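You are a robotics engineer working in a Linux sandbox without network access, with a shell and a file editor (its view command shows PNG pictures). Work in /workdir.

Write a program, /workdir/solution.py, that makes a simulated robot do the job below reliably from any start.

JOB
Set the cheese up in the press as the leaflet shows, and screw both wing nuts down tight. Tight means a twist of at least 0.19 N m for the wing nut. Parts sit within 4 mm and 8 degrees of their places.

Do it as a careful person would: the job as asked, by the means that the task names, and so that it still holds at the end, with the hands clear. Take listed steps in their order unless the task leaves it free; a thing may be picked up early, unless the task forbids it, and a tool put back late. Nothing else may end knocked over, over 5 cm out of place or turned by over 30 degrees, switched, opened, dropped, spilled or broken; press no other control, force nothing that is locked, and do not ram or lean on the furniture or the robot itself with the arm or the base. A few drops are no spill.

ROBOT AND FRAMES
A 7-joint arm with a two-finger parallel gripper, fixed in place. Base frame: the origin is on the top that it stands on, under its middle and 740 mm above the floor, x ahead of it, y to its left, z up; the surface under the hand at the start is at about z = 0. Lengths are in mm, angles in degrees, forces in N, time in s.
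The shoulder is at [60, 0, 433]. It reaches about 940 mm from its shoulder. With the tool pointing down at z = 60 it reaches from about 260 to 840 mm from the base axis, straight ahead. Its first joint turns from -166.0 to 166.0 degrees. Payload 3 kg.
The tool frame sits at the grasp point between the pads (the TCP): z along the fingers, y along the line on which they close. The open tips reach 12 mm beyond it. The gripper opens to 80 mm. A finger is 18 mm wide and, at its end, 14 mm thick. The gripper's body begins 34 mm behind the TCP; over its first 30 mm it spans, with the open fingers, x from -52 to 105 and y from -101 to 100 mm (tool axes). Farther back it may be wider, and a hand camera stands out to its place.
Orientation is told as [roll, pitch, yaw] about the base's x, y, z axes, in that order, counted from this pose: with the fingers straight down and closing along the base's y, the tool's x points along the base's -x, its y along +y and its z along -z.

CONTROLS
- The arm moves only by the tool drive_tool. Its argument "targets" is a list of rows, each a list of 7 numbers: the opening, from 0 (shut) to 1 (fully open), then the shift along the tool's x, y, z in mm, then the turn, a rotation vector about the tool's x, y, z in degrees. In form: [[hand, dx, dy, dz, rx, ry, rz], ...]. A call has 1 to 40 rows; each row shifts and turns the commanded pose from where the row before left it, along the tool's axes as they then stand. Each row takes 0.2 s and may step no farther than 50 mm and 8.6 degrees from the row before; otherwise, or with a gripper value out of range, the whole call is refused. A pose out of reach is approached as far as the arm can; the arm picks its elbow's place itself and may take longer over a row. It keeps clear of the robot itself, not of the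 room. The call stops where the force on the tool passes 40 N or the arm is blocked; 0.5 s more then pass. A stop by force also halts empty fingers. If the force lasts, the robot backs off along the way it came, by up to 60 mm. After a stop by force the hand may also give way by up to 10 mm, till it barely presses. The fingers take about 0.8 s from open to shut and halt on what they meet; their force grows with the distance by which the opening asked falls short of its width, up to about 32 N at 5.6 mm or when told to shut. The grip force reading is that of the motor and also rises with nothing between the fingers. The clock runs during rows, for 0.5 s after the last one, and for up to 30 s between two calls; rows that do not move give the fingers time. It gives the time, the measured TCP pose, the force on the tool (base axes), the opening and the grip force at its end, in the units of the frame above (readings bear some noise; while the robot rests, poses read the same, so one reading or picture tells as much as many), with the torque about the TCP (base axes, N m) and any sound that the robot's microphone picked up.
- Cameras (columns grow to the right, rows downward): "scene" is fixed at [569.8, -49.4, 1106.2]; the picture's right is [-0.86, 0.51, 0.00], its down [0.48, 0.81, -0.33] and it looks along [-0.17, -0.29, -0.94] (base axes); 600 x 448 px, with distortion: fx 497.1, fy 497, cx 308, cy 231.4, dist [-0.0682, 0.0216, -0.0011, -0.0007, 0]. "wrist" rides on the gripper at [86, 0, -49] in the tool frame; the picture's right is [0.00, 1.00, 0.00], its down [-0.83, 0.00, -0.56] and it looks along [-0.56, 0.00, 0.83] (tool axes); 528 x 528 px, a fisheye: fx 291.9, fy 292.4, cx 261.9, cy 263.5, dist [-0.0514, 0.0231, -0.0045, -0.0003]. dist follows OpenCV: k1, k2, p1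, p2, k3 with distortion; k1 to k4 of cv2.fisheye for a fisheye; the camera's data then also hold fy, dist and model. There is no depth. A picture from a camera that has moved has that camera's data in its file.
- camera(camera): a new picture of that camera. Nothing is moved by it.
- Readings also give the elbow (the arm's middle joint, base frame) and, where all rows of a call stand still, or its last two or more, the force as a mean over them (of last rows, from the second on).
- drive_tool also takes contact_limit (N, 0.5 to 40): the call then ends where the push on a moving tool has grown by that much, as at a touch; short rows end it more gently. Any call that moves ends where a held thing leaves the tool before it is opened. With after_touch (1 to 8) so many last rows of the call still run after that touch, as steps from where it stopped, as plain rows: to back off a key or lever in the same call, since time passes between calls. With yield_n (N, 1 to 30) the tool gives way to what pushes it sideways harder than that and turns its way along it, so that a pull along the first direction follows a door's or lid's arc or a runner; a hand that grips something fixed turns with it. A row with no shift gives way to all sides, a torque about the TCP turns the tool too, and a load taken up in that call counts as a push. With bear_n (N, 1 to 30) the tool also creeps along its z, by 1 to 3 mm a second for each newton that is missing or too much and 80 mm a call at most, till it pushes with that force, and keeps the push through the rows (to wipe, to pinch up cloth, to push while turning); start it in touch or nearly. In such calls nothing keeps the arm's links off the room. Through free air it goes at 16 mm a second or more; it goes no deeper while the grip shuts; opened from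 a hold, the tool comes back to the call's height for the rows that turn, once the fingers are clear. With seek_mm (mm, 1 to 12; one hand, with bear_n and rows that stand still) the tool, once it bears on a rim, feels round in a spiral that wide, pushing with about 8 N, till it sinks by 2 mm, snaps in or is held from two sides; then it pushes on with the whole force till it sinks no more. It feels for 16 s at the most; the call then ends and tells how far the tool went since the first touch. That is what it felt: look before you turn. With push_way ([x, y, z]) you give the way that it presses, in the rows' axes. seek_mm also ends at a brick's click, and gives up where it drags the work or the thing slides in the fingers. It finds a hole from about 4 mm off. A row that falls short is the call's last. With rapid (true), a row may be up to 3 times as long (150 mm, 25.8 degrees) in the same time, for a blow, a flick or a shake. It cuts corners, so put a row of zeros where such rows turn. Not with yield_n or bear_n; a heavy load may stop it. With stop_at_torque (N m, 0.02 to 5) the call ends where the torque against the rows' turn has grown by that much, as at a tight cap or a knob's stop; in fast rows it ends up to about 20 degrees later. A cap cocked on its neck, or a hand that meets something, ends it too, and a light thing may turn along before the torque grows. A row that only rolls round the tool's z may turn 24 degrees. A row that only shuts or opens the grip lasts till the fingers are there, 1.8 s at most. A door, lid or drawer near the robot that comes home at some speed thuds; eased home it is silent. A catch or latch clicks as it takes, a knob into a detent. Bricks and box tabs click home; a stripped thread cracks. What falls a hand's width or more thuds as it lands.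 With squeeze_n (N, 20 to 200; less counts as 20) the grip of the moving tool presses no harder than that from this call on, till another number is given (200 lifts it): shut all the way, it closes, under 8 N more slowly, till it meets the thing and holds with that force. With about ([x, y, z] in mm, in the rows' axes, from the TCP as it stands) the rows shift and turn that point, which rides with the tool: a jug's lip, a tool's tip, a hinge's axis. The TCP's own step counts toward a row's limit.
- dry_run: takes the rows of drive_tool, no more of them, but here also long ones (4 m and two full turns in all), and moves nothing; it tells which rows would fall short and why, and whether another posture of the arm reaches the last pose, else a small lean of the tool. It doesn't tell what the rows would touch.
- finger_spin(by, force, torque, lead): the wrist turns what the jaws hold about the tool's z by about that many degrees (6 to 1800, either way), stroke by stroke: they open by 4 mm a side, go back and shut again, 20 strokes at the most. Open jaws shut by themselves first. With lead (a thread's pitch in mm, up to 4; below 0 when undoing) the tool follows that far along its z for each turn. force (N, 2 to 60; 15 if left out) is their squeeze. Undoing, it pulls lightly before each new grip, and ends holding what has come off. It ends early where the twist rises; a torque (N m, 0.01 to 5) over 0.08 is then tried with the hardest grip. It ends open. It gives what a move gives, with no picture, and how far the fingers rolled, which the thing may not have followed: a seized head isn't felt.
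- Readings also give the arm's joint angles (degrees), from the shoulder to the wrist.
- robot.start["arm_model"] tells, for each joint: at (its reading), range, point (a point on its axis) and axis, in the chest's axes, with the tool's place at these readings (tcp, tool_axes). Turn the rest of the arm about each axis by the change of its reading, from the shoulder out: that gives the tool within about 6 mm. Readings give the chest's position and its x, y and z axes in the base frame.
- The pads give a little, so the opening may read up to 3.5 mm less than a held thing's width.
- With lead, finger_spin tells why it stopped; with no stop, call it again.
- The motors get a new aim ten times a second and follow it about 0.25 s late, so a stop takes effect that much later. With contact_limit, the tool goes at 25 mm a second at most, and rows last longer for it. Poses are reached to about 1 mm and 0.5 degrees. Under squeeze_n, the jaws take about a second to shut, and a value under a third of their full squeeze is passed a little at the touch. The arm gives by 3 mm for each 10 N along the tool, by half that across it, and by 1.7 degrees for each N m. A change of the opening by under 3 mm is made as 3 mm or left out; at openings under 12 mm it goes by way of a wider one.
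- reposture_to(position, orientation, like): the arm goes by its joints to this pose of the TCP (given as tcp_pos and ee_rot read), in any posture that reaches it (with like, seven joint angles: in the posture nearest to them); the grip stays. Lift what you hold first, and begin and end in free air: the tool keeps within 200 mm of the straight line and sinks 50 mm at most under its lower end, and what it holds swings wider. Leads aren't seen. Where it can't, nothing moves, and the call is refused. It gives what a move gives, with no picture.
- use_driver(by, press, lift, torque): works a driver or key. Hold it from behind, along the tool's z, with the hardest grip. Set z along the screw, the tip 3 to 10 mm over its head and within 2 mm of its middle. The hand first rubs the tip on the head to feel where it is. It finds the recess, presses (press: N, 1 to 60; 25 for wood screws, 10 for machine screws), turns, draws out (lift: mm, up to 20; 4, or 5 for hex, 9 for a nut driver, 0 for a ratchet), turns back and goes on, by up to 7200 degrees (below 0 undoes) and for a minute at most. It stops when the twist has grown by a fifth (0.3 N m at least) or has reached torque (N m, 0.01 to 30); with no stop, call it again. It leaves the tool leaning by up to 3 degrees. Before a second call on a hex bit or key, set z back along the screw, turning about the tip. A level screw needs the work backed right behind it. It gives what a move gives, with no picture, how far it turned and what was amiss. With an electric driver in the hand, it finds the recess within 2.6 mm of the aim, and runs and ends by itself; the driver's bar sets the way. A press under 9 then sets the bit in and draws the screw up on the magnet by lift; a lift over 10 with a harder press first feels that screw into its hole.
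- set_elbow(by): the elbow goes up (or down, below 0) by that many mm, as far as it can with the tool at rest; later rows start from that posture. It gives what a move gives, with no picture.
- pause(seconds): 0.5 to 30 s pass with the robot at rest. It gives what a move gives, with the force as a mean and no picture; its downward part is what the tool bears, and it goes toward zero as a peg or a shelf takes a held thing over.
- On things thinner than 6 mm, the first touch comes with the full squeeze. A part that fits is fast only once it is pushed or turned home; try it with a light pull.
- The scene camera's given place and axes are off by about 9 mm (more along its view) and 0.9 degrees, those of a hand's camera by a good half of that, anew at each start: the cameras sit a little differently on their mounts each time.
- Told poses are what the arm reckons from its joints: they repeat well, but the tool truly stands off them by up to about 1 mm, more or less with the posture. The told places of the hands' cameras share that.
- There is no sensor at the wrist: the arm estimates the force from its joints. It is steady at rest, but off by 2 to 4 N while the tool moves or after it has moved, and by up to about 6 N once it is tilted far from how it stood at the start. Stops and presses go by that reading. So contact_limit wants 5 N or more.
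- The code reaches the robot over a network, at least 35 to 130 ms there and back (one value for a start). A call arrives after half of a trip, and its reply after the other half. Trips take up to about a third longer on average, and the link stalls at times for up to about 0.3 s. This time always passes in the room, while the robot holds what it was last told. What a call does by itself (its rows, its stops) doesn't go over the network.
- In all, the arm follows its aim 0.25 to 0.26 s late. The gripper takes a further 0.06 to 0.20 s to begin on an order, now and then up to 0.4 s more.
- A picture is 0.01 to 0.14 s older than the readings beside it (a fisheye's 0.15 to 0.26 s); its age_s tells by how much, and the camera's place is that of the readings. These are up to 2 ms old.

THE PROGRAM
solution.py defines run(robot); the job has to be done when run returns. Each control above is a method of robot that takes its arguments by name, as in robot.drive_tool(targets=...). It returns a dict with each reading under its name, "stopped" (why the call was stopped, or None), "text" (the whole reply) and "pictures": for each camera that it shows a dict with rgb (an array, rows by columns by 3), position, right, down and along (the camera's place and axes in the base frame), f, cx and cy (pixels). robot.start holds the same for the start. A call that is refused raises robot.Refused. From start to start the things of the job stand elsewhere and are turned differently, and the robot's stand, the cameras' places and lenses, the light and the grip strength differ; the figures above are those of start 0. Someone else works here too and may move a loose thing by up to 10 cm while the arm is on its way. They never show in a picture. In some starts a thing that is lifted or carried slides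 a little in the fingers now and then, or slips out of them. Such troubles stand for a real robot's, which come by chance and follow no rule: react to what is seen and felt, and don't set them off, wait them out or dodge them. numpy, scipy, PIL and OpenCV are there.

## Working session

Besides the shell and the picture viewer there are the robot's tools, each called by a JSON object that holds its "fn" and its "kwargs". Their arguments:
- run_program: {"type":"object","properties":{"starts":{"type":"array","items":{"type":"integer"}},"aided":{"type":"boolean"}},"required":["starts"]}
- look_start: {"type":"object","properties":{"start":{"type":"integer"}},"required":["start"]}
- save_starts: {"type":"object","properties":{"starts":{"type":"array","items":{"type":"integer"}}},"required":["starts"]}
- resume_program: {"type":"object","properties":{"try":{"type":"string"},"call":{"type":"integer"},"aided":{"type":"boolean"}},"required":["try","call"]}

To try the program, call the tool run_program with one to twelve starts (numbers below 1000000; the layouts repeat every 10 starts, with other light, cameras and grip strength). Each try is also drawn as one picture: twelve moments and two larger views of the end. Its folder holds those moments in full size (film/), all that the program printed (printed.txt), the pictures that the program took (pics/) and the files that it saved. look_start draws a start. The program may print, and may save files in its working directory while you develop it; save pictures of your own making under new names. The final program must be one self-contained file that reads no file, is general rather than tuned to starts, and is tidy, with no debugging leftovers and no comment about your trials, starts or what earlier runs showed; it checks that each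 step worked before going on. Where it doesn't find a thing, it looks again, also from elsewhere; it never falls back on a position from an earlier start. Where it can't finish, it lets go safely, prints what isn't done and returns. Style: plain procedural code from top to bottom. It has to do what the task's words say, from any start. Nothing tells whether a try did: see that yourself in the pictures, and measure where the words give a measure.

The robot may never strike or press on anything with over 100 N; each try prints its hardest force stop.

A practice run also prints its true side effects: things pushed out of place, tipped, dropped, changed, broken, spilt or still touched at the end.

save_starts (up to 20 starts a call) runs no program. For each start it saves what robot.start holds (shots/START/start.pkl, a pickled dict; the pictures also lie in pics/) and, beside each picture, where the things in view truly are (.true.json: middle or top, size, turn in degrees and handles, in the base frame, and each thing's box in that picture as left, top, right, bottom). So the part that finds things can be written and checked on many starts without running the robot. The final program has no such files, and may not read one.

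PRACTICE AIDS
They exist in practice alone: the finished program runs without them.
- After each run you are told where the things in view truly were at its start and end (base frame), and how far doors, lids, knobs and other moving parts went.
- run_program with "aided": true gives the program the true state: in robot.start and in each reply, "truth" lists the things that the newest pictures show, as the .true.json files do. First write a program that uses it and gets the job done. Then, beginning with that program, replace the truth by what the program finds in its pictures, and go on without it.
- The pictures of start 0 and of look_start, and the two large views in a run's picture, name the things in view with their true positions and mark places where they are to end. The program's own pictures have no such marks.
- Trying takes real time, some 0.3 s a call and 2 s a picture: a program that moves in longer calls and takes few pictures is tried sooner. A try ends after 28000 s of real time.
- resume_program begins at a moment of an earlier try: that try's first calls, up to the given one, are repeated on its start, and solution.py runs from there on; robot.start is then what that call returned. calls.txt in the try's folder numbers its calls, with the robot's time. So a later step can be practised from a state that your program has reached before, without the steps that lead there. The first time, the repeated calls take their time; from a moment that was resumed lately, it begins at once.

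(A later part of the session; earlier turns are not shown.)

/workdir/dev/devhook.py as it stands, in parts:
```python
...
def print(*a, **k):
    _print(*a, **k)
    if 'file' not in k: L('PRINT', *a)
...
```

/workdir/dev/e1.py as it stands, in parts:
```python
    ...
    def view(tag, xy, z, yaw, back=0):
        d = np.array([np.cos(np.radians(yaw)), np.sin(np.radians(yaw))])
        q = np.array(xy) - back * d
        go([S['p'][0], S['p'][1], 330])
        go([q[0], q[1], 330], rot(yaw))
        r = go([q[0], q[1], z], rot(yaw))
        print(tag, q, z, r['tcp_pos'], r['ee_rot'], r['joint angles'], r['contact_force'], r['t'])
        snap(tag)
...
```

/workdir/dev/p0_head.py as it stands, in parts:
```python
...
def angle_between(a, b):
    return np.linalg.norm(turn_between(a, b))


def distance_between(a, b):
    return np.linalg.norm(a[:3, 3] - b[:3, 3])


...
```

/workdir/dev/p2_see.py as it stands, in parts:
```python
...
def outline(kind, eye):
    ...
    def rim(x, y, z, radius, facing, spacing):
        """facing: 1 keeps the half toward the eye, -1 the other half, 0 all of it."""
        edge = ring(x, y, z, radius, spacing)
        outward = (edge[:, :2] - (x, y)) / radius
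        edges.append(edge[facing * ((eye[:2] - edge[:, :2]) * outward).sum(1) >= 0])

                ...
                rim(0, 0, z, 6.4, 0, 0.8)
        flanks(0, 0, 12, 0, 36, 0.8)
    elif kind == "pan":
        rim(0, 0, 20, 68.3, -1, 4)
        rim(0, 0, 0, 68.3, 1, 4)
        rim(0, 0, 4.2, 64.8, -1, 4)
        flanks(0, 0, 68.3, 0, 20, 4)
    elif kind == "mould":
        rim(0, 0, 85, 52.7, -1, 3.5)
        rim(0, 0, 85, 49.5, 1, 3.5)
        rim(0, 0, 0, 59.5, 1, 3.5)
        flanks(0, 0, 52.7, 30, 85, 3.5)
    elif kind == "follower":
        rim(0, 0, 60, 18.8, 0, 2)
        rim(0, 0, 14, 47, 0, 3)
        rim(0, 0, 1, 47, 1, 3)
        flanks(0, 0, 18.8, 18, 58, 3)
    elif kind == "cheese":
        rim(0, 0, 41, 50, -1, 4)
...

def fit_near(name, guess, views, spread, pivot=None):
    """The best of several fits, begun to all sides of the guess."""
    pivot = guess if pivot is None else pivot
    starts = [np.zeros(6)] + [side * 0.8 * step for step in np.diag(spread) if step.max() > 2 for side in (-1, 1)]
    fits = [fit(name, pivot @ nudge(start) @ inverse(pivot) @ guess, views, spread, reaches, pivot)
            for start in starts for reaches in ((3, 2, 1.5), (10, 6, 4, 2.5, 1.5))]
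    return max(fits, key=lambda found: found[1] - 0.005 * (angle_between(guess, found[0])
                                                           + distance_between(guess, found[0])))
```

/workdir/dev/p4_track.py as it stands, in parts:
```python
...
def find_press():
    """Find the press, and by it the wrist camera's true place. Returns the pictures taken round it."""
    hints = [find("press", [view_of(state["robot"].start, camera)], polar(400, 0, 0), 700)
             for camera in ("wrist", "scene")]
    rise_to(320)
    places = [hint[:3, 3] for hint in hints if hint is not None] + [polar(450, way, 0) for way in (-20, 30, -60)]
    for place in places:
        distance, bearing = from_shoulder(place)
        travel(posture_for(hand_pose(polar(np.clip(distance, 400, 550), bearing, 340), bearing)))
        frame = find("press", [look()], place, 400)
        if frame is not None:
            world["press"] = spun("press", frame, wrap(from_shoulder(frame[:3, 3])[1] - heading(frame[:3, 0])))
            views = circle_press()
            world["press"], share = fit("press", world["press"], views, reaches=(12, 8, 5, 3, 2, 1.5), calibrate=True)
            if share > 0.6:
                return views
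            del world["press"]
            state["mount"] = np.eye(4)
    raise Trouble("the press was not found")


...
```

```bash
cd /workdir/dev; cat p5_parts.py
```

```text
# ---------------------------------------------------------------- picking up

# How high above its foot a part is gripped, and how wide it is there.
GRIPS = {"pan": (16, 3.6), "mould": (76, 4.6), "follower": (48, 37.2), "bar": (19, 41.8),
         "spring": (26, 23.5), "nut": (16, 20.4)}
RIMS = {"pan": 67.2, "mould": 51.0}
WING_SPAN = 51.0
FINGER_ROOM = 23.0


def lies_flat(kind, frame):
    return kind in ("spring", "nut") and tilt_of(frame) > 55


def grasps(kind, frame):
    """The hand poses that suit a part, and its width there.

    They are in line with its axis; on a part that lies flat they lean toward its top, to stand it up.
    """
    height, width = GRIPS[kind]
    if lies_flat(kind, frame):
        centre = carry(frame, (0, 0, 19))
        centre[2] = max(centre[2], bottom_of(kind, frame) + 17)
        hands = [hand_pose(centre, heading(frame[:3, 2]) + turn, lean) for turn in (0, 180) for lean in (27, -45)]
        if kind == "nut":
            return [hand for hand in hands if hand[:3, 2] @ frame[:3, 2] < 0.1], WING_SPAN
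        return hands, width
    if kind in RIMS:
        hands = [hand_pose((0, 0, height) + RIMS[kind] * unit(yaw + side), yaw)
                 for yaw in range(0, 360, 15) for side in (-90, 90)]
    elif kind in ROUND:
        hands = [hand_pose((0, 0, height), yaw) for yaw in range(0, 360, 15)]
    else:
        hands = [hand_pose((0, 0, height) - (38 if kind == "bar" else 0) * unit(yaw), yaw) for yaw in (0, 180)]
    return [frame @ hand for hand in hands], width


def awkward_grasps(kind, frame):
    """Lists of hand poses, the better first, each with a width, that only serve to set a part aside."""
    hands, width = grasps(kind, frame)
    yield hands, width
    if kind == "bar":
        yield [hand @ pose((back, 0, 0)) for hand in hands for back in (-108, 32, 67)], width
    elif kind in ("spring", "nut"):
        centre = carry(frame, middle_of(kind))
        centre[2] = max(centre[2], bottom_of(kind, frame) + 17)
        widths = {yaw: np.ptp(carry(frame, hull_points(kind)) @ unit(yaw + 90)) for yaw in range(0, 180, 15)}
        for leans, yaw in itertools.product(((0,), (-25, 25), (-45, 45), (-55, 55)), sorted(widths, key=widths.get)):
            yield [hand_pose(centre, yaw + turn, lean) for turn in (0, 180) for lean in leans], widths[yaw] - 8
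    else:
        for lean, short in ((15, 0), (23, 0), (31, 0), (35, 4), (42, 6), (50, 6)):
            yield [hand @ pose(pitch=side * lean) @ pose((0, 0, -short)) for hand in hands for side in (-1, 1)], width


def roomiest(hands, opening, ignore, top=90, may_fold=False):
    """The hand pose that leaves most room on its way in, with the joint angles at the top of that way."""
    options = []
    for hand, folded in itertools.product(hands, (False, True)):
        if folded and not (may_fold and from_shoulder(hand[:3, 3])[0] < 380):
            continue
        joints, cost = posture_for(hand, folded), 0.0
        for back in (0, top / 2, top):
            joints = None if joints is None else joints_for(hand @ pose((0, 0, -back)), joints)
            room = np.zeros(1) if joints is None else room_for(joints, opening, ignore)
            if room.min() < 2:
                break
            cost += np.exp(-room / 8).sum() + 0.3 * np.exp(-abs(state["arm"]["range"].T - joints) / 8).sum()
        else:
            options.append((cost + abs(joints - state["joints"]).max() / 400, hand, joints))
    return min(options, key=lambda option: option[0])[1:] if options else None


def easy_grasp(name, frame, spare=0.0):
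    """A grasp that suits a part and lifts it freely without folding the arm: pose, joints and width, or None."""
    kind = kind_of(name)
    hands, width = grasps(kind, frame)
    under_stand = distance_to("stand", carry(raised(frame, 70), hull_points(kind))).min() < 15 + spare
    choice = None if under_stand else roomiest(hands, width + FINGER_ROOM + spare, [name])
    return choice and (*choice, width)


def awkward_grasp(name, frame):
    for hands, width in awkward_grasps(kind_of(name), frame):
        choice = roomiest(hands, width + FINGER_ROOM, [name], may_fold=True)
        if choice:
            return (*choice, width)
    raise Trouble(f"the {kind_of(name)} cannot be reached")


def sits_in_hand(view):
    """Measure how the part lies in the hand; False if it is not seen there as it should be."""
    name, offset = state["grip"]
    frame = guess = view["tool"] @ offset
    spread = (3, 2, 4, 4, 5, 0) if name in RIMS else (4, 1, 4, 0, 6, 1)
    for _ in range(3):
        last = frame
        frame, share = fit_near(name, last, [view], spread, view["tool"])
        if distance_between(last, frame) < 2.5 and angle_between(last, frame) < 3:
            break
    if kind_of(name) == "nut" and angle_between(guess, frame) < 7:
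        slid = shifted(guess, (frame - guess)[:3, 3])
        frame, share = fit_near(name, slid, [view], (2, 1, 2, 0, 0, 1), view["tool"])
    if share < 0.4:
        return False
    state["grip"] = (name, inverse(view["tool"]) @ frame)
    return True


def grip(name):
    """Grip a part after a last look from close by. False if it can only be set aside in that grip."""
    kind = kind_of(name)
    for _ in range(5):
        if name not in world:
            search_for(name)
        was = world[name]
        easy = easy_grasp(name, was)
        hand, joints, width = easy or awkward_grasp(name, was)
        travel(joints)
        if is_still_there(name):
            break
    else:
        raise Trouble(f"the {kind} does not stay where it is seen")
    hand = world[name] @ inverse(was) @ hand
    set_opening(width + FINGER_ROOM)
    move(hand @ pose((0, 0, -50)))
    if feel_to(hand, 5) and distance_between(state["tool"], hand) > 5:
        raise Trouble(f"the fingers met something above the {kind}")
    set_opening(0)
    offset = inverse(state["tool"]) @ world.pop(name)
    if kind == "spring" and offset[2, 2] > 0:
        offset = offset @ pose(2 * middle_of(kind), roll=180)
    good = bool(easy) and tilt_of(was) < UPRIGHT
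    state.update(grip=(name, spun(kind, offset, heading(offset[1]) - 90)), width=width if good else max(state["gap"], 4))
    if not holds() or (good and not sits_in_hand(look())):
        release()
        raise Trouble(f"the fingers did not close well on the {kind}")
    return good


def release():
    name, offset = state["grip"]
    world[name], state["grip"] = state["tool"] @ offset, None
    set_opening(state["gap"] + 16)


def upright(frame):
    """A pose at the origin, tipped upright by the shortest way."""
    frame = nudge(np.r_[0, 0, 0, tilt_of(frame) * unit(heading(frame[:3, 2]) - 90)]) @ frame
    return shifted(frame, -frame[:3, 3])


def landing_hand():
    """The hand's pose with its load on the table at the origin.

    The load is as nearly upright as the hand's bulk allows; if it would fall over then, the hand is upright.
    """
    name, offset = state["grip"]
    plumb = upright(state["tool"] @ DOWN) @ DOWN
    for hand in poses_between(upright(state["tool"] @ offset) @ inverse(offset), plumb, 3):
        load = hand @ offset
        hand = shifted(hand, (*-load[:2, 3], -bottom_of(kind_of(name), load)))
        if tilt_of(load) < 46 and (carry(hand, HAND_BALLS[:, :3])[:, 2] - HAND_BALLS[:, 3]).min() > 3:
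            break
    return hand


def way_aside():
    """Hand poses that take the held part, low and straight, to the nearest free spot where it is easy to grip."""
    name, offset = state["grip"]
    kind, here, landing = kind_of(name), state["tool"] @ offset, landing_hand()
    body = np.vstack([hull_points(kind) * scale for scale in (1, 0.6, 0.2)])
    lifts = [raised(state["tool"], lift) for lift in (18, 60, 100, 140)] + [state["tool"] @ pose((0, 0, -70))]
    lifts = [up for up in lifts if way_is_clear([up, up])]
    steps = range(-330, 331, 30)
    for x, y, turn in sorted(itertools.product(steps, steps, (0, 35, -35, 90, -90)),
                             key=lambda option: np.hypot(*option[:2]) + 3 * abs(option[2])):
        spot = here[:3, 3] * (1, 1, 0) + (x, y, 0)
        distance, bearing = from_shoulder(spot)
        hand = pose(spot, turn) @ landing
        there = hand @ offset if lies_flat(kind, hand @ offset) else pose(spot, heading((hand @ offset)[:3, 0]))
        if not (290 < distance < 790 and on_table(spot, 10) and room_at(carry(there, body)).min() > 13):
            continue
        ways = ([up, raised(hand, bottom_of(kind, up @ offset)), raised(hand, 10)] for up in lifts)
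        way = next(filter(way_is_clear, ways), None)
        if way and all(easy_grasp(name, shifted(there, out * unit(bearing)), spare=8) for out in (-10, 10)):
            return way
    raise Trouble(f"there is no free spot for the {kind}")


def set_down(depth):
    """Lower what is held until it stands, let go and draw the hand up."""
    name = state["grip"][0]
    feel_to(raised(state["tool"], -depth), 3)
    release()
    foot = world[name][:3, 3]
    if tilt_of(world[name]) < 46:
        world[name] = pose((*foot[:2], ground_at(foot)), heading(world[name][:3, 0]))
    else:
        forget(name)
    move(raised(state["tool"], 90), 15)


def set_aside():
    """Stand the held part on the table, to grip it anew."""
    up, over, down = way_aside()
    move(up, 6)
    move(over, 15)
    set_down(distance_between(over, down) + 20)


def pick_up(name):
    """Grip a part well and lift it clear of what is round it."""
    for _ in range(4):
        if grip(name):
            foot = held_height()
            top = max(110 if name == "bar" else 85, SEATS[kind_of(name)][1] + 12 if foot > 20 else 0)
            move(raised(state["tool"], 15), 5)
            return move(raised(state["tool"], max(0, top - foot - 15)), 20)
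        set_aside()
    raise Trouble(f"the {kind_of(name)} cannot be gripped well")


# ---------------------------------------------------------------- putting in place

# From where, in tool axes and counted from the way in, the camera sees the rod's tip beside the part.
ASIDE = {"bar": (-45, 0, -16), "spring": (-65, 0, -10), "nut": (-65, 0, -12)}


def rod_of(name):
    """The tip, in the press's frame, of the rod that a part is aimed at."""
    return np.array([ROD_X if name.endswith("1") else -ROD_X, 0, ROD_TOP])


def place_of(name, press, z=0.0, turn=0.0):
    """A part's pose at height z over its place in the press, turned against the press by turn."""
    return press @ pose(rod_of(name) * (kind_of(name) in ("spring", "nut"), 0, 0) + (0, 0, z), turn)


def hand_for(place, z):
    return raised(place, z) @ inverse(state["grip"][1])


def held_height():
    return (state["tool"] @ state["grip"][1])[2, 3]


def aim(name):
    """Bring the held part exactly above its way in. Returns the pose on the table right under it."""
    kind, press = kind_of(name), world["press"]
    seat, entry = SEATS[kind]
    if kind == "nut":
        turns = [from_shoulder(place_of(name, press)[:3, 3])[1] + 165 - heading(press[:3, 0])]
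    else:
        turns = [0] if kind == "bar" else range(0, 360, 15)
    hands = [hand_for(place_of(name, press, turn=turn), seat) for turn in turns]
    choice = roomiest(hands, GRIPS[kind][1] + 16, [], entry - seat + 30)
    if not choice:
        raise Trouble(f"the hand has no room to put the {kind} in")
    turn = next(turn for turn, hand in zip(turns, hands) if hand is choice[0])
    spot = raised(choice[0], entry - seat) @ pose(ASIDE.get(kind, (0, 0, -12)))
    travel(joints_for(raised(spot, 15), choice[1]))
    move(spot)
    view = look()
    if not sits_in_hand(view) or (kind == "nut" and tilt_of(state["tool"] @ state["grip"][1]) > 4):
        raise Trouble(f"the {kind} has turned in the fingers")
    check_press(view)
    if kind in ASIDE:
        frame, share = fit("press", press, [view], (2, 2, 0, 0, 0, 0), near=rod_of(name))
        press = frame if share > 0.5 else press
    place = place_of(name, press, turn=turn)
    if kind in ("mould", "follower"):
        place[:2, 3] = (place[:2, 3] + world["pan" if kind == "mould" else "mould"][:2, 3]) / 2
    move(hand_for(place, entry + 8))
    move_exactly(hand_for(place, entry))
    return place


def lead_in(name, place):
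    """Lower the aimed part to its seat and let it go."""
    kind = kind_of(name)
    seat = SEATS[kind][0]
    if kind in ("bar", "spring") and feel_to(hand_for(place, ROD_TOP - 8), 1.0):
        raise Trouble(f"the {kind} missed its rod")
    feel_to(hand_for(place, seat + 0.5 if kind == "spring" else seat - 4), 3.0)
    if held_height() > seat + {"bar": 30, "spring": 30}.get(kind, 5):
        raise Trouble(f"the {kind} stopped short of its place")
    release()
    move(raised(state["tool"], 110 if kind == "bar" else 100), 20)


def accept(name, frame, press):
    """Whether a part that is seen at frame sits in its place. If so, that is noted."""
    kind = kind_of(name)
    place = place_of(name, press, SEATS[kind][0])
    off = frame[:3, 3] - place[:3, 3]
    if np.linalg.norm(off[:2]) > (3.5 if kind in RIMS else 6) or abs(off[2]) > 11 or tilt_of(frame) > UPRIGHT:
        return False
    level = frame[2, 3] if kind == "nut" else place[2, 3]
    world[name] = world["press"] @ inverse(press) @ pose((*frame[:2, 3], level), heading(frame[:3, 0]))
    return True


def check_seat(name):
    """Look whether a part that has been let go sits in its place."""
    kind = kind_of(name)
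    view = look()
    press = check_press(view)
    guess = pose(place_of(name, press, SEATS[kind][0])[:3, 3], heading(world[name][:3, 0]))
    frame, share = fit_near(name, guess, [view], (3, 3, 5, 0, 0, 0) if kind == "spring" else (5, 5, 3, 2, 2, 1))
    if share < SURE[kind] or not accept(name, frame, press):
        raise Trouble(f"the {kind} is not seen in its place")


def back_off():
    """After a mishap: open the fingers if they have lost their hold, and draw the hand up."""
    note(state["robot"].pause(seconds=0.5))
    if state["grip"] and not holds():
        release()
    rise = SEATS[kind_of(state["grip"][0])][1] + 12 - held_height() if state["grip"] else 60
    if state["grip"] and ground_at(state["tool"][:3, 3]) < DECK:
        rise = 0
    drive(rows_to(raised(state["tool"], np.clip(rise, 0, 90)), 10), contact_limit=20)


def put_in(name):
    """Fetch a part and put it in its place; after a mishap, look for it and try again."""
    for attempt in range(7):
        try:
            if attempt:
                back_off()
                if state["grip"]:
                    set_aside()
                else:
                    forget(name)
                    search_for(name)
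                    if accept(name, world[name], world["press"]):
                        return
            pick_up(name)
            place = aim(name)
            if kind_of(name) == "nut":
                return start_thread(name, place)
            lead_in(name, place)
            return check_seat(name)
        except Trouble as trouble:
            print(f"Mishap: {trouble}.")
    raise Trouble(f"the {kind_of(name)} could not be put in its place")
```

```bash
cd /workdir/dev; cat p6_nuts.py p7_run.py; cat devhook.py; cat off.py; cat lg.sh
```

```text
# ---------------------------------------------------------------- the wing nuts

PITCH = 1.5
NUT_GRIP = GRIPS["nut"][0]
WINGS_CLEAR = 64.0
FIRST_TURN = 240.0


def winding(place):
    """How far the hand is turned back from pointing away from the shoulder."""
    return wrap(heading(state["tool"][:3, 1]) - 90 - from_shoulder(place)[1] - 60) + 60


def roll(angle, rate, pitch=0.0, **options):
    """Turn the hand about its own axis, clockwise from above. Returns why it stopped, or None."""
    count = int(abs(angle) / rate) + 1
    return drive([[0, 0, pitch * angle / 360 / count, 0, 0, angle / count]] * count, **options)


def start_thread(name, place):
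    """Set the aimed nut on its rod, turn it into the thread and try it with a light pull."""
    if not feel_to(hand_for(place, ROD_TOP - 8), 0.7):
        raise Trouble("the nut did not meet its rod")
    roll(FIRST_TURN, 15, bear_n=5)
    if not drive([[0, 0, -0.7, 0, 0, 0]] * 8, contact_limit=7):
        raise Trouble("the nut did not take the thread")
    release()
    world[name] = place @ pose((0, 0, ROD_TOP - 3), -FIRST_TURN)
    set_opening(WINGS_CLEAR)
    move(raised(state["tool"], 40))


def sight_nut(name):
    """Look at a nut on its rod, note how its wings stand and return the height of its foot."""
    set_opening(WINGS_CLEAR)
    rise_to(ROD_TOP + 60)
    place = world[name][:3, 3]
    travel(posture_for(hand_pose(place + (0, 0, 75), from_shoulder(place)[1] + 30) @ pose((-35, 0, 0))))
    view = look()
    check_press(view)
    fits = [fit(name, world[name] @ pose(yaw=turn), [view], (2, 2, 3, 0, 0, 10), (8, 5, 3, 2, 1.5))
            for turn in range(0, 180, 20)]
    frame, share = max(fits, key=lambda found: found[1])
    if share < 0.4:
        raise Trouble("a nut is not seen on its rod")
    if np.linalg.norm(frame[:2, 3] - place[:2]) > 2.5:
        place = frame[:3, 3]
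    world[name] = pose(place, heading(frame[:3, 0]))
    return frame[2, 3]


def take_hold(name):
    """Wind the open hand back as far as the wings allow, and shut it on the nut's hub."""
    place = world[name][:3, 3]
    bearing = from_shoulder(place)[1]
    back = (heading(world[name][:3, 0]) - bearing) % 180
    hand = hand_pose(place + (0, 0, NUT_GRIP), bearing + back)
    set_opening(WINGS_CLEAR)
    roll(winding(place) - back, 24)
    if state["tool"][2, 3] > hand[2, 3] + 10:
        move(raised(hand, 30))
        if feel_to(hand, 5):
            raise Trouble("the fingers met something above a nut")
    move(hand)
    set_opening(0)
    if state["gap"] < 12:
        raise Trouble("the fingers did not close on a nut")


def stroke(name, rate, torque):
    """Turn the gripped nut on to the end of the hand's range. True if the twist stopped it."""
    place, first = world[name][:3, 3], state["tool"][:3, 3]
    before = winding(place)
    stopped = roll(before + 45, rate, PITCH, stop_at_torque=torque)
    turned = before - winding(place)
    state["turned"][name] += turned
    world[name] = raised(world[name], -PITCH * turned / 360) @ pose(yaw=-turned)
    if turned > 150:
        world[name][:2, 3] += 0.5 * ((first + state["tool"][:3, 3]) / 2 - place)[:2]
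    return bool(stopped)


def is_tight():
    """Ease off and turn on again, twice: a tight nut stops the hand each time within a few degrees."""
    for _ in range(2):
        roll(-3, 1.5)
        if not roll(14, 1.0, stop_at_torque=0.42):
            return False
    return True


def run_down(name):
    """Run a nut down quickly, meet its seat slowly and tighten it."""
    take_hold(name)
    for _ in range(30):
        quick = state["turned"][name] + winding(world[name][:3, 3]) + 45 < 1850
        if stroke(name, *((15, 0.55) if quick else (2.5, 0.5))):
            before = winding(world[name][:3, 3])
            if is_tight():
                return
            world[name] = world[name] @ pose(yaw=winding(world[name][:3, 3]) - before)
        if winding(world[name][:3, 3]) < -40:
            take_hold(name)
    raise Trouble("a nut does not come tight")


def screw_down(name):
    """Tighten a nut and see that it has come all the way down; after a mishap, try again."""
    for _ in range(4):
        try:
            sight_nut(name)
            run_down(name)
            if sight_nut(name) < SEATS["nut"][0] + 4.5:
                return
            raise Trouble("a nut binds above its seat")
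        except Trouble as trouble:
            print(f"Mishap: {trouble}.")
    raise Trouble("a nut could not be screwed down")


# ---------------------------------------------------------------- the job

STEPS = [(put_in, "pan", "the whey pan between the pins"),
         (put_in, "mould", "the mould in the pan"),
         (put_in, "follower", "the follower on the curd"),
         (put_in, "bar", "the bar over the rods"),
         (put_in, "spring 1", "the first spring on its rod"),
         (put_in, "spring 2", "the second spring on its rod"),
         (put_in, "nut 1", "the first wing nut on its rod"),
         (put_in, "nut 2", "the second wing nut on its rod"),
         (screw_down, "nut 2", "one wing nut tight"),
         (screw_down, "nut 1", "the other wing nut tight")]


def let_go():
    """Stand what is held on the table, or else on what lies under it, and take the open hand up."""
    if state["grip"]:
        with contextlib.suppress(Trouble):
            set_aside()
    if state["grip"]:
        with contextlib.suppress(Trouble):
            set_down(held_height() + 5)
    state["grip"] = None
    set_opening(max(state["opening"], state["gap"] + 16))
    drive(rows_to(raised(state["tool"], 60), 15), contact_limit=15)


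def run(robot):
    begin(robot)
    state["turned"] = {"nut 1": FIRST_TURN, "nut 2": FIRST_TURN}
    left = list(STEPS)
    try:
        survey()
        for step, name, _ in STEPS:
            step(name)
            left.pop(0)
        rise_to(ROD_TOP + 130)
        print("The cheese is set up in the press and both wing nuts are tight.")
    except (Trouble, robot.Refused) as trouble:
        print(f"Stopped: {trouble}. Not done: {'; '.join(words for _, _, words in left) or 'hand clear'}.")
        with contextlib.suppress(Trouble, robot.Refused):
            let_go()


import pickle as _pk, time as _time, os as _os, inspect as _ins, functools as _ft
np.set_printoptions(precision=1, suppress=True, linewidth=200)
_log = open('log.txt', 'w')
def L(*a):
    print('%6.1f' % (state.get('t') or 0), *a, file=_log, flush=True)
_print = print
def print(*a, **k):
    _print(*a, **k)
    if 'file' not in k: L('PRINT', *a)
def fmt(frame):
    return 'p=%s rpy=%s' % (frame[:3, 3], Rotation.from_matrix(frame[:3, :3]).as_euler('xyz', degrees=True))
NV = [0]; LIMIT = [1600]
_look = look
def look(camera="wrist", tag=""):
    v = _look(camera)
    v['truth'] = state.get('pic_truth')
    e = {k: x for k, x in v.items() if k != 'image'}
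    e.update(tag=tag or _ins.stack()[1].function, world=dict(world), grip=state['grip'], mount=state['mount'], t=state.get('t'), joints=state['joints'], call=state.get('calls'),
             state={k: v for k, v in state.items() if k not in ('robot', 'reply', 'pic_truth')})
    v['k'] = NV[0]; NV[0] += 1
    _pk.dump(e, open('view%03d.pkl' % v['k'], 'wb'))
    L('look', v['k'], e['tag'], fmt(v['tool'] @ DOWN), 'gap', v['gap'])
    return v
_view_of = view_of
def view_of(reply, camera):
    state['pic_truth'] = reply.get('truth')
    return _view_of(reply, camera)
_note = note
def note(reply):
    state['t'] = reply['t']; state['reply'] = reply
    if reply['t'] > LIMIT[0]: raise SystemExit('time limit')
    for l in reply['text'].split('\n'):
        if 'sound' in l or 'heard' in l or 'microphone' in l: L('   SOUND', l)
    return _note(reply)
def show(tag):
    r = state['reply']
    L(f"{tag}: p={r['tcp_pos']} rot={r['ee_rot']} F={r['contact_force']} T={r['torque']} gap={r['finger_gap']} q={np.round(r['joint angles']).astype(int).tolist()}", (r['stopped'] or '')[:90])
NAMES={'press base':'press','whey pan':'pan','cheese mould':'mould','wooden follower':'follower','press bar':'bar','press spring':'spring','wing nut':'nut','peg board':'board','leaflet':'leaflet','small farm cheese':'cheese'}
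def true_of(kind, frame, view):
    c = [o for o in view.get('truth') or [] if NAMES.get(o['name']) == kind]
    if not c: return ''
    o = min(c, key=lambda o: np.hypot(o['centre'][0] - frame[0, 3], o['centre'][1] - frame[1, 3]))
    return 'TRUE %s foot %s yaw %s tilt %s' % (o['centre'], o['foot_top_z'][0], o['yaw'], o['tilt'])
_fit = fit
def fit(name, guess, views, *a, **k):
    f, s = _fit(name, guess, views, *a, **k)
    who = _ins.stack()[1].function
    if who not in ('find', 'fit_near', '<listcomp>', 'find_fallen'):
        d = inverse(guess) @ f
        L('  fit', who, name, 'near' if k.get('near') is not None else '', fmt(f), '%.2f' % s, 'change', fmt(d), true_of(kind_of(name), f, views[0]))
    else: state.setdefault('shares', []).append(round(s, 2))
    return f, s
_fit_near = fit_near
def fit_near(name, guess, views, *a, **k):
    f, s = _fit_near(name, guess, views, *a, **k)
    L('  fit_near', _ins.stack()[1].function, name, fmt(f), '%.2f' % s, 'change', fmt(inverse(guess) @ f), true_of(kind_of(name), f, views[0]))
    return f, s
_find = find
def find(name, views, around, radius):
    state['shares'] = []
    f = _find(name, views, around, radius)
    L('  find', name, radius, 'NONE' if f is None else fmt(f), *state['shares'], '' if f is None else true_of(kind_of(name), f, views[0]))
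    return f
_find_fallen = find_fallen
def find_fallen(name, views, around, radius):
    state['shares'] = []
    f = _find_fallen(name, views, around, radius)
    L('  find_fallen', name, radius, 'NONE' if f is None else fmt(f), *state['shares'], '' if f is None else true_of(kind_of(name), f, views[0]))
    return f
_sight_nut = sight_nut
def sight_nut(name):
    state['shares'] = []
    z = _sight_nut(name)
    L('  sight_nut', name, round(z, 1), fmt(world[name]), *state['shares'])
    return z
_drive = drive
def drive(rows, **o):
    s = _drive(rows, **o)
    if s or o: show('   drive %s %d %s' % (_ins.stack()[1].function, len(rows), o))
    return s
_set_opening = set_opening
def set_opening(w):
    _set_opening(w); show('   opening %.0f' % w)
_travel = travel
def travel(goal):
    _travel(goal); show('   travelled')
_swing = swing
def swing(goal):
    try: _swing(goal)
    except Trouble: show('   SWING FAILED to %s' % goal); raise
    if abs(goal - state['joints']).max() > 6: L('      swing off', goal, state['joints'])
def _traced(f):
    @_ft.wraps(f)
    def g(*a, **k):
        L('>', f.__name__, *[x for x in a if isinstance(x, (str, int, float))], state.get('turned') or '')
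        return f(*a, **k)
    return g
for _n in 'put_in pick_up grip set_aside set_down aim lead_in check_seat back_off start_thread screw_down run_down stroke is_tight search_for search_board is_still_there let_go'.split():
    if _n in globals(): globals()[_n] = _traced(globals()[_n])
def from_view(robot, path):
    v = _pk.load(open(path, 'rb'))
    world.clear(); world.update(v['world']); state.clear(); state.update(v['state']); state['robot'] = robot
    if 'tcp_pos' in robot.start: note(robot.start)
"""offline helpers"""
import pickle,json,glob,sys,time
import numpy as np
np.set_printoptions(precision=2,suppress=True,linewidth=200)
for f in sorted(glob.glob('/workdir/dev/p[0-9]_*.py')):
    exec(compile(open(f).read(),f,'exec'))
from mont import mont
NAMES={'press base':'press','whey pan':'pan','cheese mould':'mould','wooden follower':'follower','press bar':'bar','press spring':'spring','wing nut':'nut','peg board':'board','leaflet':'leaflet'}
def truth_world(things):
    W={}
    for o in things:
        n=NAMES.get(o['name'])
        if not n: continue
        if n in('spring','nut'):
            n=n+(' 2' if n+' 1' in W else ' 1')
        W[n]=pose([o['centre'][0],o['centre'][1],o['foot_top_z'][0]],o['yaw'])
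    return W
def layout(i):
    W={}
    for k in (i%10,i%10+10):
        for c in ('wrist','scene'):
            w=truth_world(json.load(open(f'/workdir/shots/{k}/pics/000_{c}.true.json'))['things'])
            if c=='scene' or True:
                for n in w:
                    if c=='scene' or n.split()[0] not in('spring','nut'): W[n]=w[n]
    return W
class Fake:
    def __init__(s,i): s.start=pickle.load(open(f'/workdir/shots/{i}/start.pkl','rb'))
def setup(i):
    begin(Fake(i)); world.update(layout(i))
def run_dir(n): return sorted(glob.glob('/workdir/runs/%03d_*'%n))[0] if isinstance(n,int) else n
def load(n,k,apply=True):
    v=pickle.load(open(run_dir(n)+'/view%03d.pkl'%k,'rb'))
    v['image']=cv2.GaussianBlur(v['rgb'].astype(np.float32),(0,0),0.6); v['k']=k
    if apply:
        world.clear(); world.update(v['world']); state.update(grip=v['grip'],mount=v['mount'],tool=v['tool'],gap=v['gap'],joints=v['joints'])
    return v
def nviews(n): return len(glob.glob(run_dir(n)+'/view*.pkl'))
def fmt(frame):
    return 'p=%s rpy=%s' % (frame[:3, 3], Rotation.from_matrix(frame[:3, :3]).as_euler('xyz', degrees=True))
def draw(v,items=None,sc=1.0,box=None,label=True):
    im=cv2.resize(v['rgb'],None,fx=sc,fy=sc,interpolation=cv2.INTER_CUBIC)
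    if items is None:
        items={n:f for n,f in world.items() if n not in('stand','leaflet')}
        if state.get('grip'): items[state['grip'][0]]=v['tool']@state['grip'][1]
    for n,f in items.items():
        e=visible_edges(n,f,v)
        for u in project(v,carry(f,e[:,:3])):
            cv2.circle(im,tuple(int(a) for a in ((u+.5)*sc-.5)*16),12,(0,255,0),-1,cv2.LINE_AA,4)
    if box: im=im[int(box[1]*sc):int(box[3]*sc),int(box[0]*sc):int(box[2]*sc)].copy()
    if label: cv2.putText(im,f"{v['k']} {v['tag']}",(5,im.shape[0]-8),0,0.6,(255,0,0),2)
    return im
def sheet(n,ks,cols=3,sc=1.0,box=None,overlay=True):
    ims=[]
    for k in ks:
        v=load(n,k); ims.append(draw(v,None if overlay else {},sc,box))
    mont(ims,cols,'/workdir/v/a.png')
if 'arm' not in state: begin(Fake(0))
def survey(i,run=18):
    d='/workdir/runs/%03d_start%d'%(run,i)
    V=[load(d,k) for k in range(nviews(d))]
    T={}
    for v in V:
        for n,f in truth_world(v['truth'] or []).items():
            if kind_of(n) not in('nut','spring') or v['tag']=='board': T[n]=f
    return V,T
#!/bin/bash
# lg.sh run_dir t0 t1
awk -v a=${2:-0} -v b=${3:-99999} '$1>=a && $1<=b' /workdir/runs/$1/log.txt | grep -v "opening\|> stroke\|fit sight_nut\|> is_still\|> pick_up" | sed "s/{'nut 1.*}$//; s/stopped in row/row/; s/the force on the tool//; s/ T=\[[^]]*\]//; s/{'contact_limit': 7.0}//; s/changed by as much.*/touch/; s/  */ /g" | cut -c1-${4:-200}
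```

```bash
cd /workdir/dev; cat t23.py t24.py t25.py t12.py; ls ../runs | tail -20
```

```text
from off import *
from t12 import true_pose
rows=[]
for d in sorted(glob.glob('/workdir/runs/02[02]_*')):
    for k in range(nviews(d)):
        v=load(d,k)
        if v['tag']!='check_seat': continue
        placed=[n for n in ('pan','mould','follower','bar') if n in world and np.linalg.norm((world[n]-world['press'])[:2,3])<15]
        name=placed[-1]
        if name=='bar': continue
        press,sp=fit('press',world['press'],[v],(3,3,0,0,0,1))
        g=pose(place_of(name,press,SEATS[name][0])[:3,3])
        f,s=fit_near(name,g,[v],(5,5,0,0,0,0))
        f2,s2=fit_near(name,g,[v],(5,5,3,2,2,1))
        T,P=true_pose(v,name,f),true_pose(v,'press',press)
        t=np.array(T['centre'][:2])-P['centre'][:2]
        R=v['tool'][:2,:2]
        rows.append((name,d[-2:],'true',t,'err flat',(((f-press)[:2,3]-t)@R).round(1),'%.2f'%s,'err free',(((f2-press)[:2,3]-t)@R).round(1),'%.2f'%s2,'tilt %.1f z %.1f'%(tilt_of(f2),f2[2,3]-g[2,3])))
for r in sorted(rows,key=lambda r:r[:2]): print(*r)
from off import *
from t12 import true_pose
rows=[]
for d in sorted(glob.glob('/workdir/runs/02[02]_*')):
    for k in range(nviews(d)):
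        v=load(d,k)
        if v['tag']!='check_seat': continue
        placed=[n for n in ('pan','mould','follower','bar') if n in world and np.linalg.norm((world[n]-world['press'])[:2,3])<15]
        name=placed[-1]
        if name not in RIMS: continue
        f=world[name]; press=world['press']
        T,P=true_pose(v,name,f),true_pose(v,'press',press)
        t=np.array(T['centre'][:2])-P['centre'][:2]
        R=v['tool'][:2,:2]; side=np.sign((f-v['tool'])[:2,3]@R[:,1])
        S=np.array([1,side])
        rows.append((name,d[-2:],'side',side,'true off',((t@R)*S).round(1),'believed off',(((f-press)[:2,3]@R)*S).round(1),'press err',(((press[:2,3]-P['centre'][:2])@R)*S).round(1),'z %.1f'%f[2,3],'tilt %.1f'%tilt_of(f),'hand tilt %.1f'%tilt_of(v['tool']@DOWN)))
for r in sorted(rows,key=lambda r:r[:2]): print(*r)
import off
from off import *
from t12 import true_pose
src=open('p2_see.py').read()
a=src.index('def outline'); b=src.index('def visible_edges')
base=src[a:b]
old=base[base.index('        rim(0, 0, 20, 68.3, -1, 4)'):base.index('    elif kind == "mould"')]
def variant(rims):
    exec(base.replace(old,''.join('        rim(0, 0, %s, %s, %s, 4)\n'%r for r in rims)+'        flanks(0, 0, 68.3, 0, 20, 4)\n'),off.__dict__)
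data=[]
for d in sorted(glob.glob('/workdir/runs/02[02]_*')):
    first=True
    for k in range(min(nviews(d),22)):
        v=load(d,k)
        if v['tag']=='check_seat' and first: data.append(('seat',d,k)); first=False
        if v['tag'] in('aim','grip') and state['grip'] and state['grip'][0]=='pan' and v['tag']=='aim': data.append(('aim',d,k))
for rims in eval(sys.argv[1]):
    variant(rims); E={'seat':[],'aim':[]}
    for tag,d,k in data:
        v=load(d,k)
        if tag=='seat':
            press,sp=fit('press',world['press'],[v],(3,3,0,0,0,1))
            f,s=fit_near('pan',pose(place_of('pan',press,32)[:3,3]),[v],(5,5,1,0,0,0))
            T,P=true_pose(v,'pan',f),true_pose(v,'press',press)
            e=(f-press)[:2,3]-(np.array(T['centre'][:2])-P['centre'][:2]); dz=f[2,3]-32
        else:
            ok=sits_in_hand(v); f=v['tool']@state['grip'][1]; T=true_pose(v,'pan',f); c=carry(f,(0,0,10)); e=c[:2]-T['centre'][:2]; dz=c[2]-T['centre'][2]
            s=fit('pan',f,[v],(0,0,0.01,0,0,0),(1.5,))[1]
        R=v['tool'][:2,:2]; side=np.sign((f-v['tool'])[:2,3]@R[:,1])
        E[tag].append([*((e@R)*[1,side]),dz,s])
    print(rims)
    for t,e in E.items(): e=np.array(e); print('   ',t,len(e),'mean',e.mean(0),'sd',e.std(0),'max %.1f'%np.hypot(*e[:,:2].T).max(),'min share %.2f'%e[:,3].min())
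from off import *
def true_pose(v,kind,near):
    c=[o for o in v['truth'] or [] if NAMES.get(o['name'])==kind]
    return min(c,key=lambda o:np.hypot(*(np.array(o['centre'][:2])-near[:2,3]))) if c else None
if __name__=='__main__':
  rows=[]
  for d in sorted(glob.glob('/workdir/runs/%s_*'%sys.argv[1])):
    for k in range(nviews(d)):
        v=load(d,k)
        if v['tag'] not in ('aim','grip') or not state['grip'] or (len(sys.argv)>2 and kind_of(state['grip'][0]) not in sys.argv[2:]): continue
        n,o=state['grip']; g=v['tool']@o; t=time.time(); kind=kind_of(n)
        ok=sits_in_hand(v); f=v['tool']@state['grip'][1]
        s=fit(n,f,[v],(0,0,0.01,0,0,0),(1.5,))[1]
        sn=fit(n,f,[v],(0,0,0.01,0,0,0),(1.5,),near=(-100,0,24))[1] if n=='bar' else 0
        T=true_pose(v,kind,f); c=carry(f,middle_of(kind))
        rows.append((kind,v['tag'],' '.join(map(str,[d[-2:],k,n,v['tag'],ok,'%.2f %.2f'%(s,sn),'chg',((c-carry(g,middle_of(kind)))@g[:3,:3]).round(1),turn_between(g,f).round(1),'err',((c-T['centre'])@g[:3,:3]).round(1) if T else None,'tilt %.1f'%tilt_of(f),T and T['tilt']]))))
  for r in sorted(rows): print(r[2])
020_start24
020_start25
020_start26
021_start30
021_start31
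021_start32
021_start33
021_start37
021_start38
022_start40
022_start41
022_start42
023_start53
023_start54
023_start55
023_start56
023_start57
023_start58
023_start59
023_start60
```

```bash
cd /workdir/dev; mkdir -p old2; cp p[0-9]_*.py old2/; python3 t12.py 02[02] > /tmp/t12_before.txt 2>&1 &
sleep 2; cd /workdir/dev; python3 - <<'E'
import re
def sub(f,a,b):
    s=open(f).read(); assert s.count(a)==1,(f,a,s.count(a)); open(f,'w').write(s.replace(a,b))
sub('p2_see.py','''        rim(0, 0, 20, 68.3, -1, 4)
        rim(0, 0, 0, 68.3, 1, 4)
''','''        rim(0, 0, 20.5, 68.6, 0, 4)
''')
sub('p2_see.py','''        rim(0, 0, 85, 52.7, -1, 3.5)
        rim(0, 0, 85, 49.5, 1, 3.5)
''','''        rim(0, 0, 86, 52.7, -1, 3.5)
        rim(0, 0, 86, 49.5, 1, 3.5)
''')
sub('p2_see.py','''def fit_near(name, guess, views, spread, pivot=None):
    """The best of several fits, begun to all sides of the guess."""
''','''def fit_near(name, guess, views, spread, pivot=None, trust=0.0):
    """The best of several fits, begun to all sides of the guess. With trust, a fit that keeps to it is preferred."""
''')
sub('p2_see.py','''    return max(fits, key=lambda found: found[1] - 0.005 * (angle_between(guess, found[0])
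                                                           + distance_between(guess, found[0])))
''','''    changes = np.array([angle_between(guess, frame) + distance_between(guess, frame) for frame, _ in fits])
    return fits[np.argmax([share for _, share in fits] - 0.005 * changes - trust * np.minimum(changes / 6, 1))]
''')
sub('p5_parts.py','fit_near(name, last, [view], spread, view["tool"])','fit_near(name, last, [view], spread, view["tool"], trust=0.09)')
sub('p4_track.py','reaches=(12, 8, 5, 3, 2, 1.5), calibrate=True)','reaches=(12, 8, 5, 3, 2, 1.5), calibrate=True)')
E
wait; python3 t12.py 02[02] > /tmp/t12_after.txt 2>&1; python3 - <<'E'
import re,numpy as np
for f in ('before','after'):
    R={}
    for l in open('/tmp/t12_%s.txt'%f):
        m=re.match(r'(\S+) (\d+) (\w+)(?: \d)? (aim|grip) (\w+) ([\d.]+) .*err \[([^\]]*)\] tilt ([\d.]+) ([\d.]+)',l)
        if not m: print('??',l[:150]); continue
        R.setdefault((m[3],m[4]),[]).append([*map(float,m[7].split()),float(m[6]),m[5]=='True',float(m[8])-float(m[9])])
    print(f)
    for k,r in R.items():
        r=np.array(r); print('  ',k,len(r),'mean',r[:,:3].mean(0).round(1),'sd',r[:,:3].std(0).round(1),'max %.1f'%np.hypot(r[:,0],r[:,1]).max(),'share mean %.2f min %.2f'%(r[:,3].mean(),r[:,3].min()),'ok',int(r[:,4].sum()),'tilt err %.1f'%abs(r[:,5]).max())
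E
```

```text
before
   ('bar', 'aim') 11 mean [-0.2 -0.   1.3] sd [0.5 0.6 0.4] max 1.3 share mean 0.79 min 0.68 ok 11 tilt err 0.4
   ('bar', 'grip') 5 mean [0.2 0.7 1.4] sd [0.8 0.7 0.3] max 2.1 share mean 0.80 min 0.70 ok 5 tilt err 0.2
   ('follower', 'aim') 9 mean [0.2 0.2 0.5] sd [0.3 0.4 0.3] max 0.8 share mean 0.76 min 0.70 ok 9 tilt err 1.1
   ('follower', 'grip') 4 mean [0.2 0.1 0.5] sd [0.5 0.4 0.4] max 1.0 share mean 0.76 min 0.72 ok 4 tilt err 1.1
   ('mould', 'aim') 9 mean [-0.8  0.3  1.1] sd [0.6 0.7 0.5] max 1.8 share mean 0.79 min 0.72 ok 9 tilt err 0.6
   ('mould', 'grip') 3 mean [-0.4  0.3  0.1] sd [0.5 0.2 0.2] max 0.9 share mean 0.67 min 0.64 ok 3 tilt err 0.7
   ('nut', 'aim') 18 mean [-0.5  0.2  0.8] sd [0.5 0.4 0.4] max 1.5 share mean 0.74 min 0.64 ok 18 tilt err 0.8
   ('nut', 'grip') 6 mean [-0.8  0.   0.6] sd [1.1 0.3 0.3] max 2.5 share mean 0.62 min 0.52 ok 6 tilt err 0.0
   ('pan', 'aim') 9 mean [0.7 0.4 1. ] sd [0.5 0.8 0.3] max 1.5 share mean 0.86 min 0.74 ok 9 tilt err 0.6
   ('pan', 'grip') 3 mean [-0.6  0.8  1.4] sd [1.2 0.4 0.9] max 1.9 share mean 0.57 min 0.52 ok 3 tilt err 1.2
   ('spring', 'aim') 18 mean [0.  0.2 1.2] sd [0.4 0.6 0.4] max 1.5 share mean 0.72 min 0.66 ok 18 tilt err 179.8
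   ('spring', 'grip') 6 mean [ 0.  -0.1  1.4] sd [0.7 0.2 0.2] max 1.4 share mean 0.75 min 0.72 ok 6 tilt err 179.7
after
   ('bar', 'aim') 11 mean [-0.2 -0.   1.3] sd [0.5 0.6 0.4] max 1.3 share mean 0.79 min 0.68 ok 11 tilt err 0.4
   ('bar', 'grip') 5 mean [0.2 0.7 1.4] sd [0.8 0.7 0.3] max 2.1 share mean 0.80 min 0.70 ok 5 tilt err 0.2
   ('follower', 'aim') 9 mean [0.2 0.2 0.5] sd [0.3 0.4 0.3] max 0.8 share mean 0.76 min 0.70 ok 9 tilt err 1.1
   ('follower', 'grip') 4 mean [0.2 0.1 0.5] sd [0.5 0.4 0.4] max 1.0 share mean 0.76 min 0.72 ok 4 tilt err 1.1
   ('mould', 'aim') 9 mean [-0.6  0.3  0. ] sd [0.6 0.5 0.5] max 1.6 share mean 0.81 min 0.76 ok 9 tilt err 0.6
   ('mould', 'grip') 3 mean [-0.6  0.4 -0.4] sd [0.2 0.2 0.4] max 0.9 share mean 0.73 min 0.65 ok 3 tilt err 0.6
   ('nut', 'aim') 18 mean [-0.5  0.2  0.8] sd [0.5 0.4 0.4] max 1.5 share mean 0.74 min 0.65 ok 18 tilt err 0.8
   ('nut', 'grip') 6 mean [-0.8  0.   0.6] sd [1.1 0.3 0.3] max 2.5 share mean 0.62 min 0.52 ok 6 tilt err 0.0
   ('pan', 'aim') 9 mean [0.4 0.4 0.5] sd [0.4 0.7 0.2] max 1.2 share mean 0.91 min 0.87 ok 9 tilt err 0.4
   ('pan', 'grip') 3 mean [0.6 0.7 0.3] sd [0.7 0.2 0.2] max 1.4 share mean 0.84 min 0.79 ok 3 tilt err 0.4
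   ('spring', 'aim') 18 mean [0.  0.2 1.2] sd [0.4 0.6 0.4] max 1.5 share mean 0.72 min 0.66 ok 18 tilt err 179.8
   ('spring', 'grip') 6 mean [ 0.  -0.1  1.4] sd [0.7 0.2 0.2] max 1.4 share mean 0.75 min 0.72 ok 6 tilt err 179.7
```

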